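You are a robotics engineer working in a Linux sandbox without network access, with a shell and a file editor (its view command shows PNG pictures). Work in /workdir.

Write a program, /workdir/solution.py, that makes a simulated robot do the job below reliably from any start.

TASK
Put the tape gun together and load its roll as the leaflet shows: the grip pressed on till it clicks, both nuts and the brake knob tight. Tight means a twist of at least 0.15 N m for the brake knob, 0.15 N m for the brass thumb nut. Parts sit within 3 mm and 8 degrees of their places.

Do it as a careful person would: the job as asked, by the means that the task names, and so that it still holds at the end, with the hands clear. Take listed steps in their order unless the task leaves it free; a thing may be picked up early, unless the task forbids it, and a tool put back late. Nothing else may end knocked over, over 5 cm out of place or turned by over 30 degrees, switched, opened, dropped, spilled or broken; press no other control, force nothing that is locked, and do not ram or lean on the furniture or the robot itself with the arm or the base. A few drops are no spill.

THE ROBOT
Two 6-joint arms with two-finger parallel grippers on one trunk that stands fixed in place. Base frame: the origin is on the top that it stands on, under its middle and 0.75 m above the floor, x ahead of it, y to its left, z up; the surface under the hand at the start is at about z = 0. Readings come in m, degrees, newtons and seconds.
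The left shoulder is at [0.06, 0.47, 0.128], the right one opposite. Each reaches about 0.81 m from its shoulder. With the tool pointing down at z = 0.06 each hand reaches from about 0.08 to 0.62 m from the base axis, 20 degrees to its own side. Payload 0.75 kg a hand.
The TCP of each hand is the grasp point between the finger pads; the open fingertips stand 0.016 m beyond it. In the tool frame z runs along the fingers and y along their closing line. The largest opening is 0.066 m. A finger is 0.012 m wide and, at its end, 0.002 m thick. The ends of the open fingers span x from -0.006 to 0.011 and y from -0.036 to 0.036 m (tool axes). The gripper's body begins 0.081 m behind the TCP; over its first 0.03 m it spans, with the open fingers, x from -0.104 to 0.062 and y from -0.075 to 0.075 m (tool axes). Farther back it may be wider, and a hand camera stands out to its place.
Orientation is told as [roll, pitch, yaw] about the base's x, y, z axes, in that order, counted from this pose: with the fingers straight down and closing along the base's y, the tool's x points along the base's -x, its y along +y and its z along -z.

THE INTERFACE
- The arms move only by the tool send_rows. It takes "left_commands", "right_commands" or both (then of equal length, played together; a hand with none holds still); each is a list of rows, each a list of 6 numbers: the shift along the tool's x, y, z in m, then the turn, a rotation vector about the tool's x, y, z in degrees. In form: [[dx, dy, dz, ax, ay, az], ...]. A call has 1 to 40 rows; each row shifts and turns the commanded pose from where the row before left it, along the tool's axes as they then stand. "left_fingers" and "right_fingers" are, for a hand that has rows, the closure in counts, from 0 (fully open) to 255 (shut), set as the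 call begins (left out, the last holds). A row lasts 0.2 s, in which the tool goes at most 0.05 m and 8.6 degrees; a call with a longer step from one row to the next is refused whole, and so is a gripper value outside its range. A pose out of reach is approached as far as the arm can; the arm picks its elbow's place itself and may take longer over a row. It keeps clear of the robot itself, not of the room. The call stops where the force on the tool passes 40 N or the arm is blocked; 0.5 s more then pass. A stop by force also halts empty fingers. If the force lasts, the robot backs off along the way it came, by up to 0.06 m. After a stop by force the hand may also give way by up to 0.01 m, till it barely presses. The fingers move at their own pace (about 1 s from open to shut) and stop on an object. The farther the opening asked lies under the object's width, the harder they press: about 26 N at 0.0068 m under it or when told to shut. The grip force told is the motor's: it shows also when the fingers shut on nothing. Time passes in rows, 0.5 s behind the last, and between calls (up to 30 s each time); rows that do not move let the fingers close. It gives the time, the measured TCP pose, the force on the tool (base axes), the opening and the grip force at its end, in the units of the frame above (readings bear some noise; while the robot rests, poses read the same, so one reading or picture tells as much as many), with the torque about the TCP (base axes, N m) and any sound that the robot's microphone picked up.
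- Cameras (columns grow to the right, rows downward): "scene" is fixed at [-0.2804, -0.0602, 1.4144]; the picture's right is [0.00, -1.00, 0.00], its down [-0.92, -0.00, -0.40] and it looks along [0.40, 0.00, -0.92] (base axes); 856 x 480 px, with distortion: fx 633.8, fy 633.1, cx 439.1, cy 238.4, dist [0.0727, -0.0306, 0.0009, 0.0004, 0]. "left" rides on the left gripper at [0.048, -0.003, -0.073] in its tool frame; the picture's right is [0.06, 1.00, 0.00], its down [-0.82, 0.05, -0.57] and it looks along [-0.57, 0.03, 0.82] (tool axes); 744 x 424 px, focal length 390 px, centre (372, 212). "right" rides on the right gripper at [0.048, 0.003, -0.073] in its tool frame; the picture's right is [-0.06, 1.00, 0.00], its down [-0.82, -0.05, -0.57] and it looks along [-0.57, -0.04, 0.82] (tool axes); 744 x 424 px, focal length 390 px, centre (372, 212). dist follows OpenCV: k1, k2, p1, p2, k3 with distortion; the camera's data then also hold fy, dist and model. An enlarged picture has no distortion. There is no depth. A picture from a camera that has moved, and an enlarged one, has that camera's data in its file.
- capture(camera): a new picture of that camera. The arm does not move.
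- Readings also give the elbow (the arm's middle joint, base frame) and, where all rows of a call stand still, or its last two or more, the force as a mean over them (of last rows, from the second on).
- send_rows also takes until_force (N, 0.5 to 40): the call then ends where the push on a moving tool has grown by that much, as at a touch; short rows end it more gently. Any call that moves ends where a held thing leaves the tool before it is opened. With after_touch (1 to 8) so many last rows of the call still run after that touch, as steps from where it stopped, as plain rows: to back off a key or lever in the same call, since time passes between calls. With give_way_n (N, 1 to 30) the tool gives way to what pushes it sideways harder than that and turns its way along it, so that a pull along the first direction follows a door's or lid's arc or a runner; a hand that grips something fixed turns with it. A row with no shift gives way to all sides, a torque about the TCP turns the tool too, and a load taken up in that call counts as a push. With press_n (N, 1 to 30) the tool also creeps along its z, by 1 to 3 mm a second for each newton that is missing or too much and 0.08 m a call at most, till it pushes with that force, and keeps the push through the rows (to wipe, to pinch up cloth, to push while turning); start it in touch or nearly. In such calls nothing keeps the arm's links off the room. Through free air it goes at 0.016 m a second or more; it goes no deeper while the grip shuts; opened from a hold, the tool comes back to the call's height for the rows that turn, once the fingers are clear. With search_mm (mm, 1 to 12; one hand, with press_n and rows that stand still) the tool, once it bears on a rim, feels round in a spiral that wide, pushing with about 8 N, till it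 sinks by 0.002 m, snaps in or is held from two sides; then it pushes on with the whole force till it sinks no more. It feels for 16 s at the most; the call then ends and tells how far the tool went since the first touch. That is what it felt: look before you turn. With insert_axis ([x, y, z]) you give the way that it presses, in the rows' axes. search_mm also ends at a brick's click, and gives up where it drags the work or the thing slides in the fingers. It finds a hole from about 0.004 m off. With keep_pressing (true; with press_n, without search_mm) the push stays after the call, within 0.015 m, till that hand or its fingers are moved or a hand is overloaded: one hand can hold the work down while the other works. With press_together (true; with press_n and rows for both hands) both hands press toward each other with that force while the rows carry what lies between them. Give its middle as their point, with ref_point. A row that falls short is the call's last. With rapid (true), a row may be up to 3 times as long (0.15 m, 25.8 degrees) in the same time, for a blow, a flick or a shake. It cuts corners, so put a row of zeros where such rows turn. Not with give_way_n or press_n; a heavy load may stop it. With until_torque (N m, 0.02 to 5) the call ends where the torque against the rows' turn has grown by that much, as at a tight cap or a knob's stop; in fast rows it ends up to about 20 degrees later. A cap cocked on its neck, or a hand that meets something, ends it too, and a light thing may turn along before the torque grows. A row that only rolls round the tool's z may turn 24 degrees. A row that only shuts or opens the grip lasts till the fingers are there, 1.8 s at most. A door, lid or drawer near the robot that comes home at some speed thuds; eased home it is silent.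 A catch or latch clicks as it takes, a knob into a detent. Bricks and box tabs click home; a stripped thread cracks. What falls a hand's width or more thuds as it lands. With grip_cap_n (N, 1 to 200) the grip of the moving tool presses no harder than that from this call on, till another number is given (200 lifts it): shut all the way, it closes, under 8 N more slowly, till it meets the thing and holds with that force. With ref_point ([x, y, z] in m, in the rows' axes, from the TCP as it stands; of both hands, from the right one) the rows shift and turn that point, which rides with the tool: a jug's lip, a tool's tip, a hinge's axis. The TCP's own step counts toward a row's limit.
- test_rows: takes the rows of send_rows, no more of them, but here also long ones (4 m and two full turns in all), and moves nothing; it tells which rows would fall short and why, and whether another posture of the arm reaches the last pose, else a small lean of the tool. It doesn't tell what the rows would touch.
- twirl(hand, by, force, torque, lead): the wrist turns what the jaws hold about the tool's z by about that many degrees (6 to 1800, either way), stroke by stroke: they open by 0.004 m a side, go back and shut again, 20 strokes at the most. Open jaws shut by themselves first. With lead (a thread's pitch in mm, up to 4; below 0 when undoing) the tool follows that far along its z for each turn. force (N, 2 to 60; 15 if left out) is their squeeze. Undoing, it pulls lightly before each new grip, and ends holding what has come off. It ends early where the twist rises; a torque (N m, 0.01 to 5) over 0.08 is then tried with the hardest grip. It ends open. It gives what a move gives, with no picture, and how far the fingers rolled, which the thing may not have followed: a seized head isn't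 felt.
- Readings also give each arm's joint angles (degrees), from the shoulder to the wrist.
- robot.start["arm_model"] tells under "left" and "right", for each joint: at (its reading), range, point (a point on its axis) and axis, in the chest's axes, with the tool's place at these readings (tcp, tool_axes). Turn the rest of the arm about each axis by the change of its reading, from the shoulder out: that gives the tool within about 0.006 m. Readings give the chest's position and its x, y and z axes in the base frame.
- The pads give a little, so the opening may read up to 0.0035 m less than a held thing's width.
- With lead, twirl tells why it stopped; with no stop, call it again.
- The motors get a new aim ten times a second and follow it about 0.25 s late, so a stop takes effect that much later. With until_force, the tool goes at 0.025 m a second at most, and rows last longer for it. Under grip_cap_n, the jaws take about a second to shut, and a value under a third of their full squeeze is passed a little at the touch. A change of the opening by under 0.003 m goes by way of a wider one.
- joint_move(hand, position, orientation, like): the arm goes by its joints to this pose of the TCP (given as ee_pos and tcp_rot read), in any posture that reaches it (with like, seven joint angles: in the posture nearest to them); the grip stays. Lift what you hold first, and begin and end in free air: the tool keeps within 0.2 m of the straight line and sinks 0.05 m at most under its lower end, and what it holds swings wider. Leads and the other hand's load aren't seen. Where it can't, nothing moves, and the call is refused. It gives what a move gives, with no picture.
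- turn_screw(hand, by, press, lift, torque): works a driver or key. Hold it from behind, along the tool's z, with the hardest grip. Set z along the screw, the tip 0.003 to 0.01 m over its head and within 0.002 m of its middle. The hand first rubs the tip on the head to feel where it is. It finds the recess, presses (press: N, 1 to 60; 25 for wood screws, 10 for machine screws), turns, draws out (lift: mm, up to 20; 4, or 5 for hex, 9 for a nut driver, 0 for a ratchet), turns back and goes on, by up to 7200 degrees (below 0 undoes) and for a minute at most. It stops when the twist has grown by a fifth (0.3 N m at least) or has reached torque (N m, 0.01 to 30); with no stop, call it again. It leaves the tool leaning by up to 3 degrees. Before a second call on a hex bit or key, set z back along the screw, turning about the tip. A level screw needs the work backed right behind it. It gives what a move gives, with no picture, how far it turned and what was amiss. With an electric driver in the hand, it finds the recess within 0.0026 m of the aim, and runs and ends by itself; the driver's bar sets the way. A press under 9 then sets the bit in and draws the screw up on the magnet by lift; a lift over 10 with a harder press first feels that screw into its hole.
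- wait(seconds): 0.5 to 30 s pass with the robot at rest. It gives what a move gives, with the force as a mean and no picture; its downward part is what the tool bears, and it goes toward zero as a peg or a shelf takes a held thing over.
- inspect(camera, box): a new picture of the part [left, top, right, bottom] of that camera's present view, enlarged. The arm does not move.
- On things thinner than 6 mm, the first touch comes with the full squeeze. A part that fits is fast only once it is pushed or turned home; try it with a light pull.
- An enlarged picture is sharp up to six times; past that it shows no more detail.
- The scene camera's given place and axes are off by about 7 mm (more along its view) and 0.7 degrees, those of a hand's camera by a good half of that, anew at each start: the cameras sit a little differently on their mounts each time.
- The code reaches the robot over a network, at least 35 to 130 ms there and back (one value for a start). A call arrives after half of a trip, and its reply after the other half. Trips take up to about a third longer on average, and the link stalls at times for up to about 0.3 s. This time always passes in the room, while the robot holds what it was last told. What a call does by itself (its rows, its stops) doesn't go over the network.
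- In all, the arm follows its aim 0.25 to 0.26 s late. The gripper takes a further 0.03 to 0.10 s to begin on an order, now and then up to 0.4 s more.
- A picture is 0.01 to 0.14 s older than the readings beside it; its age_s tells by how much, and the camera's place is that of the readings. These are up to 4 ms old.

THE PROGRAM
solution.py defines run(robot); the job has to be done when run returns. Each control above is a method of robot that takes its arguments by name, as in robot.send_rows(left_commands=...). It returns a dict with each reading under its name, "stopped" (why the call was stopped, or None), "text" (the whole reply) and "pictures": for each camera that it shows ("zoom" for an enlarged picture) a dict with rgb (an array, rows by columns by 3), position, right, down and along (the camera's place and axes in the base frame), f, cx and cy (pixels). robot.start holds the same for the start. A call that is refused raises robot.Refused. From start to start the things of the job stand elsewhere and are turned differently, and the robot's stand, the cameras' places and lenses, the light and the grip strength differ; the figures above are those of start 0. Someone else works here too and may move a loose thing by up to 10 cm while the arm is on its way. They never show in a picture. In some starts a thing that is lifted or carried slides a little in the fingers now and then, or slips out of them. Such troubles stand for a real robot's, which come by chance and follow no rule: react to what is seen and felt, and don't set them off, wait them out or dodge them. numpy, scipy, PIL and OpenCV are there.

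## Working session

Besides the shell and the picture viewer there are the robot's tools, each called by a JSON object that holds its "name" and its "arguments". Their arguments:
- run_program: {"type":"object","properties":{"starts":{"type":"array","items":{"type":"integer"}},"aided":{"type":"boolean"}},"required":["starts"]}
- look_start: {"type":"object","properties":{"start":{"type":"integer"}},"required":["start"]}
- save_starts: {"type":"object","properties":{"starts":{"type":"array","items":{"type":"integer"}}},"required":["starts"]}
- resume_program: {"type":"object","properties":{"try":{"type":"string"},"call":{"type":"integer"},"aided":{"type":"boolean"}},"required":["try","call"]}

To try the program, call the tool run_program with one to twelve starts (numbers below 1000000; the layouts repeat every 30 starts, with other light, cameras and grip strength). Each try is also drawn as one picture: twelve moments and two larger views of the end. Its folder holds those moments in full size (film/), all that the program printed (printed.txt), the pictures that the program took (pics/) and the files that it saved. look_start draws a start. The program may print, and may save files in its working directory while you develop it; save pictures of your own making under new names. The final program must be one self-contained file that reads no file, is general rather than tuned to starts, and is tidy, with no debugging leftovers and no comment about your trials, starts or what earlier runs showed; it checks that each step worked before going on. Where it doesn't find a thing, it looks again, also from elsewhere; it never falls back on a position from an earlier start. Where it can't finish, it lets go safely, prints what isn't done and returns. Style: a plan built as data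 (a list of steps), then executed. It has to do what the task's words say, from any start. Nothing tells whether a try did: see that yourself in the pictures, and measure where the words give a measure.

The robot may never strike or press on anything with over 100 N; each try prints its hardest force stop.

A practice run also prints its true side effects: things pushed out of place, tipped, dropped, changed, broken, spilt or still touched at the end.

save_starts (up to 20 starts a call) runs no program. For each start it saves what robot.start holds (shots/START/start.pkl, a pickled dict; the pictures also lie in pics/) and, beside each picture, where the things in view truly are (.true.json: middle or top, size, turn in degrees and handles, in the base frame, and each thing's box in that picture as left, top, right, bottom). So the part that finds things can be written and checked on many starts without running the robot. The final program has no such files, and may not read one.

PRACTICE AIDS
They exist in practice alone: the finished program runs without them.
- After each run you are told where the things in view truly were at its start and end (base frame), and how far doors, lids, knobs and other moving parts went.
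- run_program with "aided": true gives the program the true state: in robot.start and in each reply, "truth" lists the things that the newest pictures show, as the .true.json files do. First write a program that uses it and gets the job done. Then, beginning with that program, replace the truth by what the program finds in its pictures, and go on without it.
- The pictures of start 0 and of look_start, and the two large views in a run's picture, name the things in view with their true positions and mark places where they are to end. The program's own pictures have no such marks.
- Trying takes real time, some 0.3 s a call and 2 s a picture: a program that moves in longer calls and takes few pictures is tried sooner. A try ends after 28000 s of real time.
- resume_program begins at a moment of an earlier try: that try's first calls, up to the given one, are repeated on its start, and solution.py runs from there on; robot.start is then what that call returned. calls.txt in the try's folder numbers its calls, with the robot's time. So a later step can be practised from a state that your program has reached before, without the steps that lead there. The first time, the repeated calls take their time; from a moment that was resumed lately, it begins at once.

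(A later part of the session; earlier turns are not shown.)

{"name": "run_program", "arguments": {"starts": [121,122,123,124]}}

```text
start 121: the program ran to its end; ended at 1929 s after 1222 calls; force stops 0; side effects: none; picture: runs/043_start121/film.png
truly, at the start (base frame, m): tape gun frame middle [0.311, 0.014, 0.048], turned -87.0 degrees; green brake washer middle [0.37, 0.207, 0.018], turned -88.0 degrees; orange roll hub middle [0.245, 0.212, 0.035], turned -88.0 degrees; brown tape roll middle [0.353, 0.331, 0.032], turned -88.0 degrees; white retaining disc middle [0.235, 0.342, 0.013], turned -88.0 degrees; brake spring middle [0.2, -0.34, 0.014], turned -90.0 degrees; black press roller middle [0.373, -0.19, 0.034], turned -90.0 degrees; white guide roller middle [0.373, -0.245, 0.034], turned -90.0 degrees; yellow tape wiper middle [0.365, -0.334, 0.034], turned -90.0 degrees; blue side bar middle [0.299, -0.21, 0.019], turned -90.0 degrees; brake knob middle [0.198, -0.287, 0.016], turned -90.0 degrees; brass thumb nut middle [0.2, -0.18, 0.015], turned -90.0 degrees; brass thumb nut middle [0.2, -0.23, 0.015], turned -90.0 degrees; red grip shell middle [0.259, -0.317, 0.016], turned -90.0 degrees; roller board middle [0.285, -0.265, 0.011], turned -90.0 degrees; gashed adapter box lid middle [0.586, 0.049, 0.048], turned to -0.0 degrees (shut 0.0, open 170.0)
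truly, at the end (base frame, m): tape gun frame middle [0.316, 0.016, 0.048], turned -81.0 degrees; brown tape roll middle [0.359, 0.101, 0.035], turned -79.0 degrees; white retaining disc middle [0.358, 0.101, 0.066], turned -76.0 degrees; black press roller middle [0.256, 0.044, 0.03], turned -6.0 degrees; white guide roller middle [0.298, 0.016, 0.03], turned 0.0 degrees; yellow tape wiper middle [0.244, 0.099, 0.03], turned -82.0 degrees; blue side bar middle [0.264, 0.05, 0.06], turned -81.0 degrees; brake knob middle [0.358, 0.1, 0.091], turned -108.0 degrees; brass thumb nut middle [0.231, 0.086, 0.069], turned -114.0 degrees; brass thumb nut middle [0.298, 0.015, 0.069], turned -102.0 degrees; red grip shell middle [0.383, -0.032, 0.024], turned -82.0 degrees; reel board middle [0.297, 0.285, 0.012], turned -89.0 degrees; roller board middle [0.28, -0.271, 0.011], turned -90.0 degrees; packing tape roll middle [0.33, 0.496, 0.024], turned -72.0 degrees; tape gun leaflet middle [0.526, -0.344, 0.133], turned -88.0 degrees; free end of the full spare tape roll middle [0.074, 0.69, 0.234], turned to 0.0 degrees (shut -10.0, open 178.0)
truly, parts that move: gashed adapter box lid turns from 0 (shut) to 170 (open) degrees: -0 at the start, -0 to -0 on the way, -0 at the end; flat adapter box lid turns from 0 (shut) to 170 (open) degrees: -0 at the start, -0 to -0 on the way, -0 at the end; free end of the full spare tape roll turns from -10 (shut) to 178 (open) degrees: 0 at the start, 0 to 0 on the way, 0 at the end
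start the second nut: the second nut is not where it was
The tape gun is together.

start 122: the program ran to its end; ended at 1708 s after 1151 calls; force stops 0; side effects: none; picture: runs/043_start122/film.png
truly, at the start (base frame, m): tape gun frame middle [0.257, -0.009, 0.048], turned -93.0 degrees; green brake washer middle [0.337, 0.184, 0.018], turned -99.0 degrees; orange roll hub middle [0.216, 0.214, 0.035], turned -99.0 degrees; brown tape roll middle [0.345, 0.309, 0.032], turned -99.0 degrees; white retaining disc middle [0.231, 0.343, 0.013], turned -99.0 degrees; brake spring middle [0.2, -0.34, 0.014], turned -90.0 degrees; black press roller middle [0.373, -0.19, 0.034], turned -90.0 degrees; white guide roller middle [0.373, -0.245, 0.034], turned -90.0 degrees; yellow tape wiper middle [0.365, -0.334, 0.034], turned -90.0 degrees; blue side bar middle [0.299, -0.21, 0.019], turned -90.0 degrees; brake knob middle [0.198, -0.287, 0.016], turned -90.0 degrees; brass thumb nut middle [0.2, -0.18, 0.015], turned -90.0 degrees; brass thumb nut middle [0.2, -0.23, 0.015], turned -90.0 degrees; red grip shell middle [0.259, -0.317, 0.016], turned -90.0 degrees; roller board middle [0.285, -0.265, 0.011], turned -90.0 degrees; tape gun leaflet middle [0.535, -0.288, 0.133], turned -95.0 degrees
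truly, at the end (base frame, m): tape gun frame middle [0.259, -0.008, 0.048], turned -89.0 degrees; brown tape roll middle [0.311, 0.069, 0.035], turned -99.0 degrees; white retaining disc middle [0.312, 0.07, 0.066], turned -99.0 degrees; brake spring middle [0.312, 0.07, 0.077], turned -76.0 degrees; black press roller middle [0.203, 0.028, 0.03], turned -15.0 degrees; white guide roller middle [0.241, -0.007, 0.03], turned -1.0 degrees; yellow tape wiper middle [0.199, 0.084, 0.03], turned -90.0 degrees; blue side bar middle [0.213, 0.033, 0.06], turned -89.0 degrees; brake knob middle [0.312, 0.069, 0.091], turned -118.0 degrees; brass thumb nut middle [0.184, 0.073, 0.069], turned -95.0 degrees; brass thumb nut middle [0.241, -0.007, 0.069], turned -96.0 degrees; red grip shell middle [0.319, -0.065, 0.024], turned -89.0 degrees; reel board middle [0.282, 0.271, 0.012], turned -99.0 degrees; roller board middle [0.278, -0.271, 0.011], turned -90.0 degrees; packing tape roll middle [0.323, 0.519, 0.024], turned -86.0 degrees; tape gun leaflet middle [0.535, -0.288, 0.133], turned -95.0 degrees
truly, parts that move: gashed adapter box lid turns from 0 (shut) to 170 (open) degrees: -0 at the start, -0 to -0 on the way, -0 at the end; flat adapter box lid turns from 0 (shut) to 170 (open) degrees: -0 at the start, -0 to -0 on the way, -0 at the end; small flat box lid turns from 0 (shut) to 170 (open) degrees: -0 at the start, -0 to -0 on the way, -0 at the end
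put the wiper on: the wiper is not where it was
The tape gun is together.

start 123: the program ran to its end; ended at 1665 s after 1101 calls; force stops 0; side effects: none; picture: runs/043_start123/film.png
truly, at the start (base frame, m): tape gun frame middle [0.282, -0.012, 0.048], turned -84.0 degrees; green brake washer middle [0.35, 0.184, 0.018], turned -97.0 degrees; orange roll hub middle [0.227, 0.209, 0.035], turned -97.0 degrees; brown tape roll middle [0.352, 0.31, 0.032], turned -97.0 degrees; white retaining disc middle [0.236, 0.338, 0.013], turned -97.0 degrees; brake spring middle [0.196, -0.334, 0.014], turned -92.0 degrees; black press roller middle [0.375, -0.191, 0.034], turned -92.0 degrees; white guide roller middle [0.373, -0.246, 0.034], turned -92.0 degrees; yellow tape wiper middle [0.361, -0.335, 0.034], turned -92.0 degrees; blue side bar middle [0.3, -0.208, 0.019], turned -92.0 degrees; brake knob middle [0.196, -0.281, 0.016], turned -92.0 degrees; brass thumb nut middle [0.202, -0.174, 0.015], turned -92.0 degrees; brass thumb nut middle [0.2, -0.224, 0.015], turned -92.0 degrees; red grip shell middle [0.256, -0.313, 0.016], turned -92.0 degrees; roller board middle [0.284, -0.262, 0.011], turned -92.0 degrees; reel board middle [0.294, 0.266, 0.012], turned -97.0 degrees
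truly, at the end (base frame, m): tape gun frame middle [0.288, -0.002, 0.048], turned -81.0 degrees; brown tape roll middle [0.33, 0.081, 0.035], turned -89.0 degrees; white retaining disc middle [0.33, 0.082, 0.066], turned -89.0 degrees; black press roller middle [0.227, 0.025, 0.03], turned -9.0 degrees; white guide roller middle [0.269, -0.003, 0.03], turned -15.0 degrees; yellow tape wiper middle [0.216, 0.081, 0.03], turned -81.0 degrees; blue side bar middle [0.235, 0.032, 0.06], turned -81.0 degrees; brake knob middle [0.33, 0.082, 0.091], turned -110.0 degrees; brass thumb nut middle [0.202, 0.067, 0.069], turned -134.0 degrees; brass thumb nut middle [0.27, -0.003, 0.069], turned -105.0 degrees; red grip shell middle [0.355, -0.051, 0.024], turned -81.0 degrees; roller board middle [0.277, -0.266, 0.011], turned -93.0 degrees; reel board middle [0.292, 0.269, 0.012], turned -97.0 degrees; packing tape roll middle [0.285, 0.51, 0.024], turned -77.0 degrees; free end of the full spare tape roll middle [0.074, 0.689, 0.234], turned to 0.0 degrees (shut -10.0, open 178.0); small flat box lid middle [0.513, 0.43, 0.034], turned to -0.0 degrees (shut 0.0, open 170.0)
truly, parts that move: gashed adapter box lid turns from 0 (shut) to 170 (open) degrees: -0 at the start, -0 to -0 on the way, -0 at the end; flat adapter box lid turns from 0 (shut) to 170 (open) degrees: -0 at the start, -0 to -0 on the way, -0 at the end; small flat box lid turns from 0 (shut) to 170 (open) degrees: -0 at the start, -0 to -0 on the way, -0 at the end; free end of the full spare tape roll turns from -10 (shut) to 178 (open) degrees: 0 at the start, 0 to 0 on the way, 0 at the end
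tighten the second nut: the second nut is not where it was
The tape gun is together.

start 124: the program ran to its end; ended at 1653 s after 1114 calls; force stops 0; side effects: none; picture: runs/043_start124/film.png
truly, at the start (base frame, m): tape gun frame middle [0.258, 0.001, 0.048], turned -94.0 degrees; green brake washer middle [0.319, 0.195, 0.018], turned -100.0 degrees; orange roll hub middle [0.198, 0.227, 0.035], turned -100.0 degrees; brown tape roll middle [0.328, 0.321, 0.032], turned -100.0 degrees; white retaining disc middle [0.215, 0.356, 0.013], turned -100.0 degrees; brake spring middle [0.199, -0.329, 0.014], turned -93.0 degrees; black press roller middle [0.379, -0.188, 0.034], turned -93.0 degrees; white guide roller middle [0.377, -0.243, 0.034], turned -93.0 degrees; yellow tape wiper middle [0.364, -0.332, 0.034], turned -93.0 degrees; blue side bar middle [0.304, -0.204, 0.019], turned -93.0 degrees; brake knob middle [0.2, -0.276, 0.016], turned -93.0 degrees; brass thumb nut middle [0.207, -0.169, 0.015], turned -93.0 degrees; brass thumb nut middle [0.205, -0.219, 0.015], turned -93.0 degrees; red grip shell middle [0.259, -0.309, 0.016], turned -93.0 degrees; roller board middle [0.288, -0.258, 0.011], turned -93.0 degrees; gashed adapter box lid middle [0.586, 0.049, 0.048], turned to -0.0 degrees (shut 0.0, open 170.0)
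truly, at the end (base frame, m): tape gun frame middle [0.262, 0.01, 0.048], turned -95.0 degrees; brown tape roll middle [0.323, 0.082, 0.035], turned -91.0 degrees; white retaining disc middle [0.323, 0.082, 0.066], turned -90.0 degrees; brake spring middle [0.323, 0.082, 0.077], turned -81.0 degrees; black press roller middle [0.21, 0.052, 0.03], turned -23.0 degrees; white guide roller middle [0.245, 0.014, 0.03], turned -8.0 degrees; yellow tape wiper middle [0.212, 0.107, 0.03], turned -95.0 degrees; blue side bar middle [0.221, 0.056, 0.06], turned -95.0 degrees; brake knob middle [0.323, 0.082, 0.091], turned -123.0 degrees; brass thumb nut middle [0.196, 0.098, 0.069], turned -69.0 degrees; brass thumb nut middle [0.245, 0.013, 0.069], turned -102.0 degrees; red grip shell middle [0.316, -0.053, 0.024], turned -95.0 degrees; reel board middle [0.262, 0.287, 0.012], turned -101.0 degrees; roller board middle [0.285, -0.262, 0.011], turned -93.0 degrees; packing tape roll middle [0.345, 0.513, 0.024], turned -97.0 degrees; small flat box lid middle [0.513, 0.43, 0.034], turned to -0.0 degrees (shut 0.0, open 170.0)
truly, parts that move: gashed adapter box lid turns from 0 (shut) to 170 (open) degrees: -0 at the start, -0 to -0 on the way, -0 at the end; small flat box lid turns from 0 (shut) to 170 (open) degrees: -0 at the start, -0 to -0 on the way, -0 at the end
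The tape gun is together.
```

```bash
cd /workdir; cmp solution.py dev/final_v10.py && cmp solution.py runs/043_start124/solution.py && echo same; cat /tmp/sp.py; timeout 60 python3 /tmp/sp.py 043 121 123 && cp /tmp/s.png /tmp/s1.png; timeout 60 python3 /tmp/sp.py 037 109 112 113 115 119 && cp /tmp/s.png /tmp/s2.png; for s in 115 117 118 119 120; do echo "-- $s"; cat runs/037_start$s/printed.txt | cut -c1-140; done
```

```text
same
import glob,cv2,numpy as np,sys
ims=[]
for s in sys.argv[2:]:
    fs=sorted(glob.glob(f'runs/{sys.argv[1]}_start{s}/pics/*.png'),key=lambda f:int(f.split('/')[-1].split('_')[0]))
    hands=['right' in f for f in fs]
    starts=[i for i in range(1,len(fs)) if hands[i] and not hands[i-1]]
    f=fs[starts[-2]-1]
    im=cv2.imread(f).astype(float); im=(255*np.clip(im/np.percentile(im,98),0,1)**0.8).astype('uint8')[0:424,160:584]
    im=cv2.resize(im,(300,300),interpolation=cv2.INTER_AREA); cv2.putText(im,f'{s}:{f.split("/")[-1][:6]}',(2,294),0,0.45,(255,255,255),1); ims.append(im)
ims+=[ims[0]*0]*(-len(ims)%4)
cv2.imwrite('/tmp/s.png',np.vstack([np.hstack(ims[i:i+4]) for i in range(0,len(ims),4)]))
-- 115
The tape gun is together.
-- 117
The tape gun is together.
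-- 118
The tape gun is together.
-- 119
start the second nut: the right arm was stopped: stopped in row 3 (right hand): the held thing left the tool; the commanded pose is now the 
put the brake spring on: the spring is not where it was
The tape gun is together.
-- 120
start the brake knob: the knob is not where it was
The tape gun is together.
```

View /tmp/s1.png

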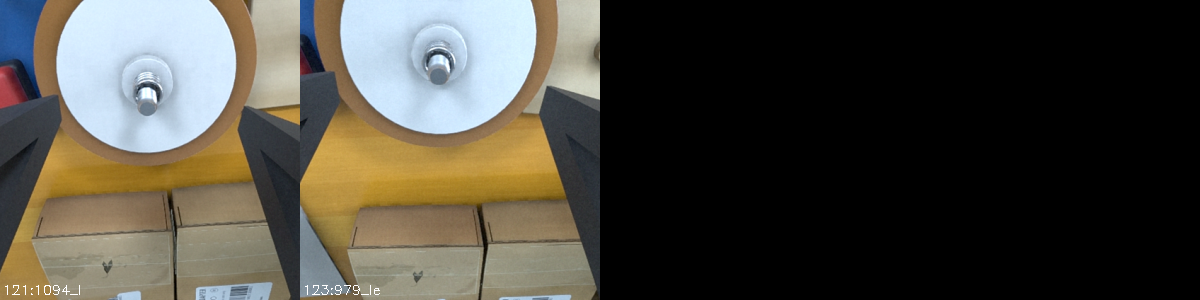

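View /tmp/s2.png

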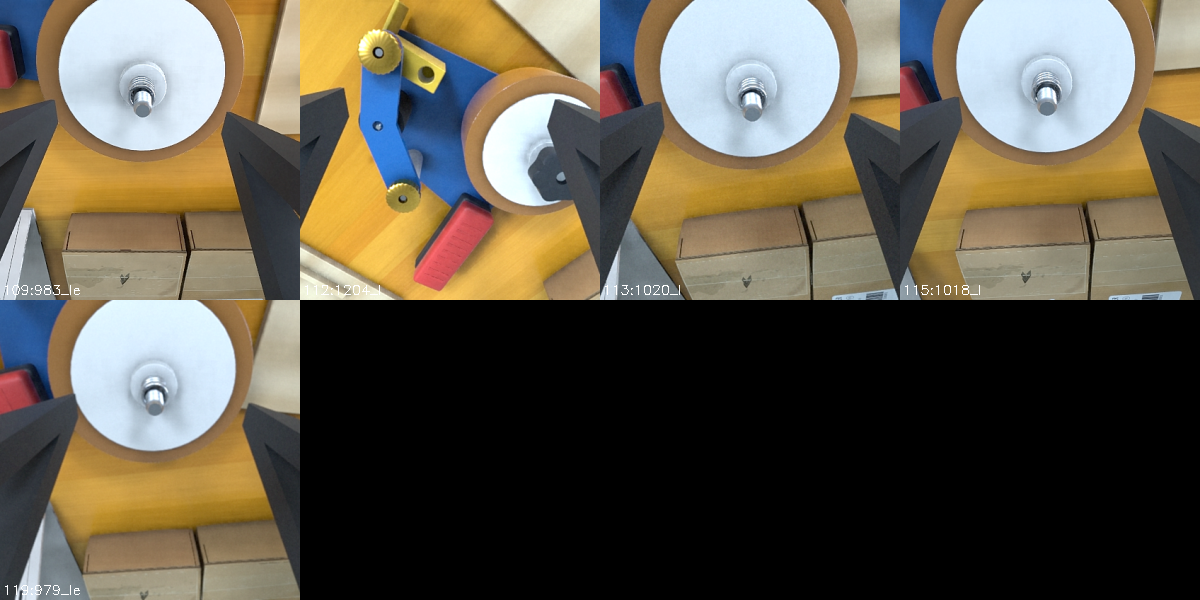

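View /workdir/runs/043_start123/film.png

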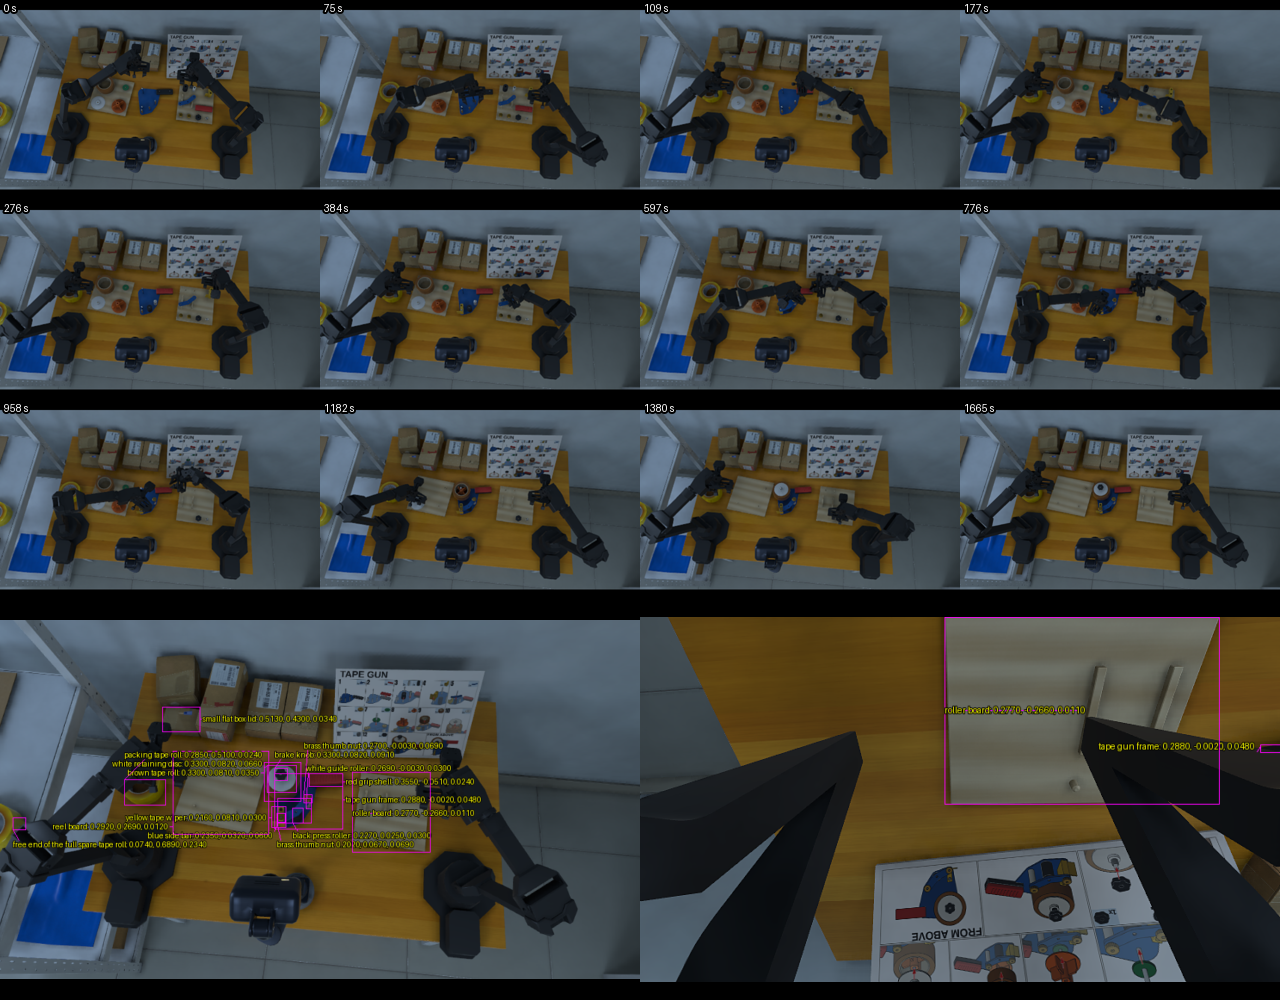

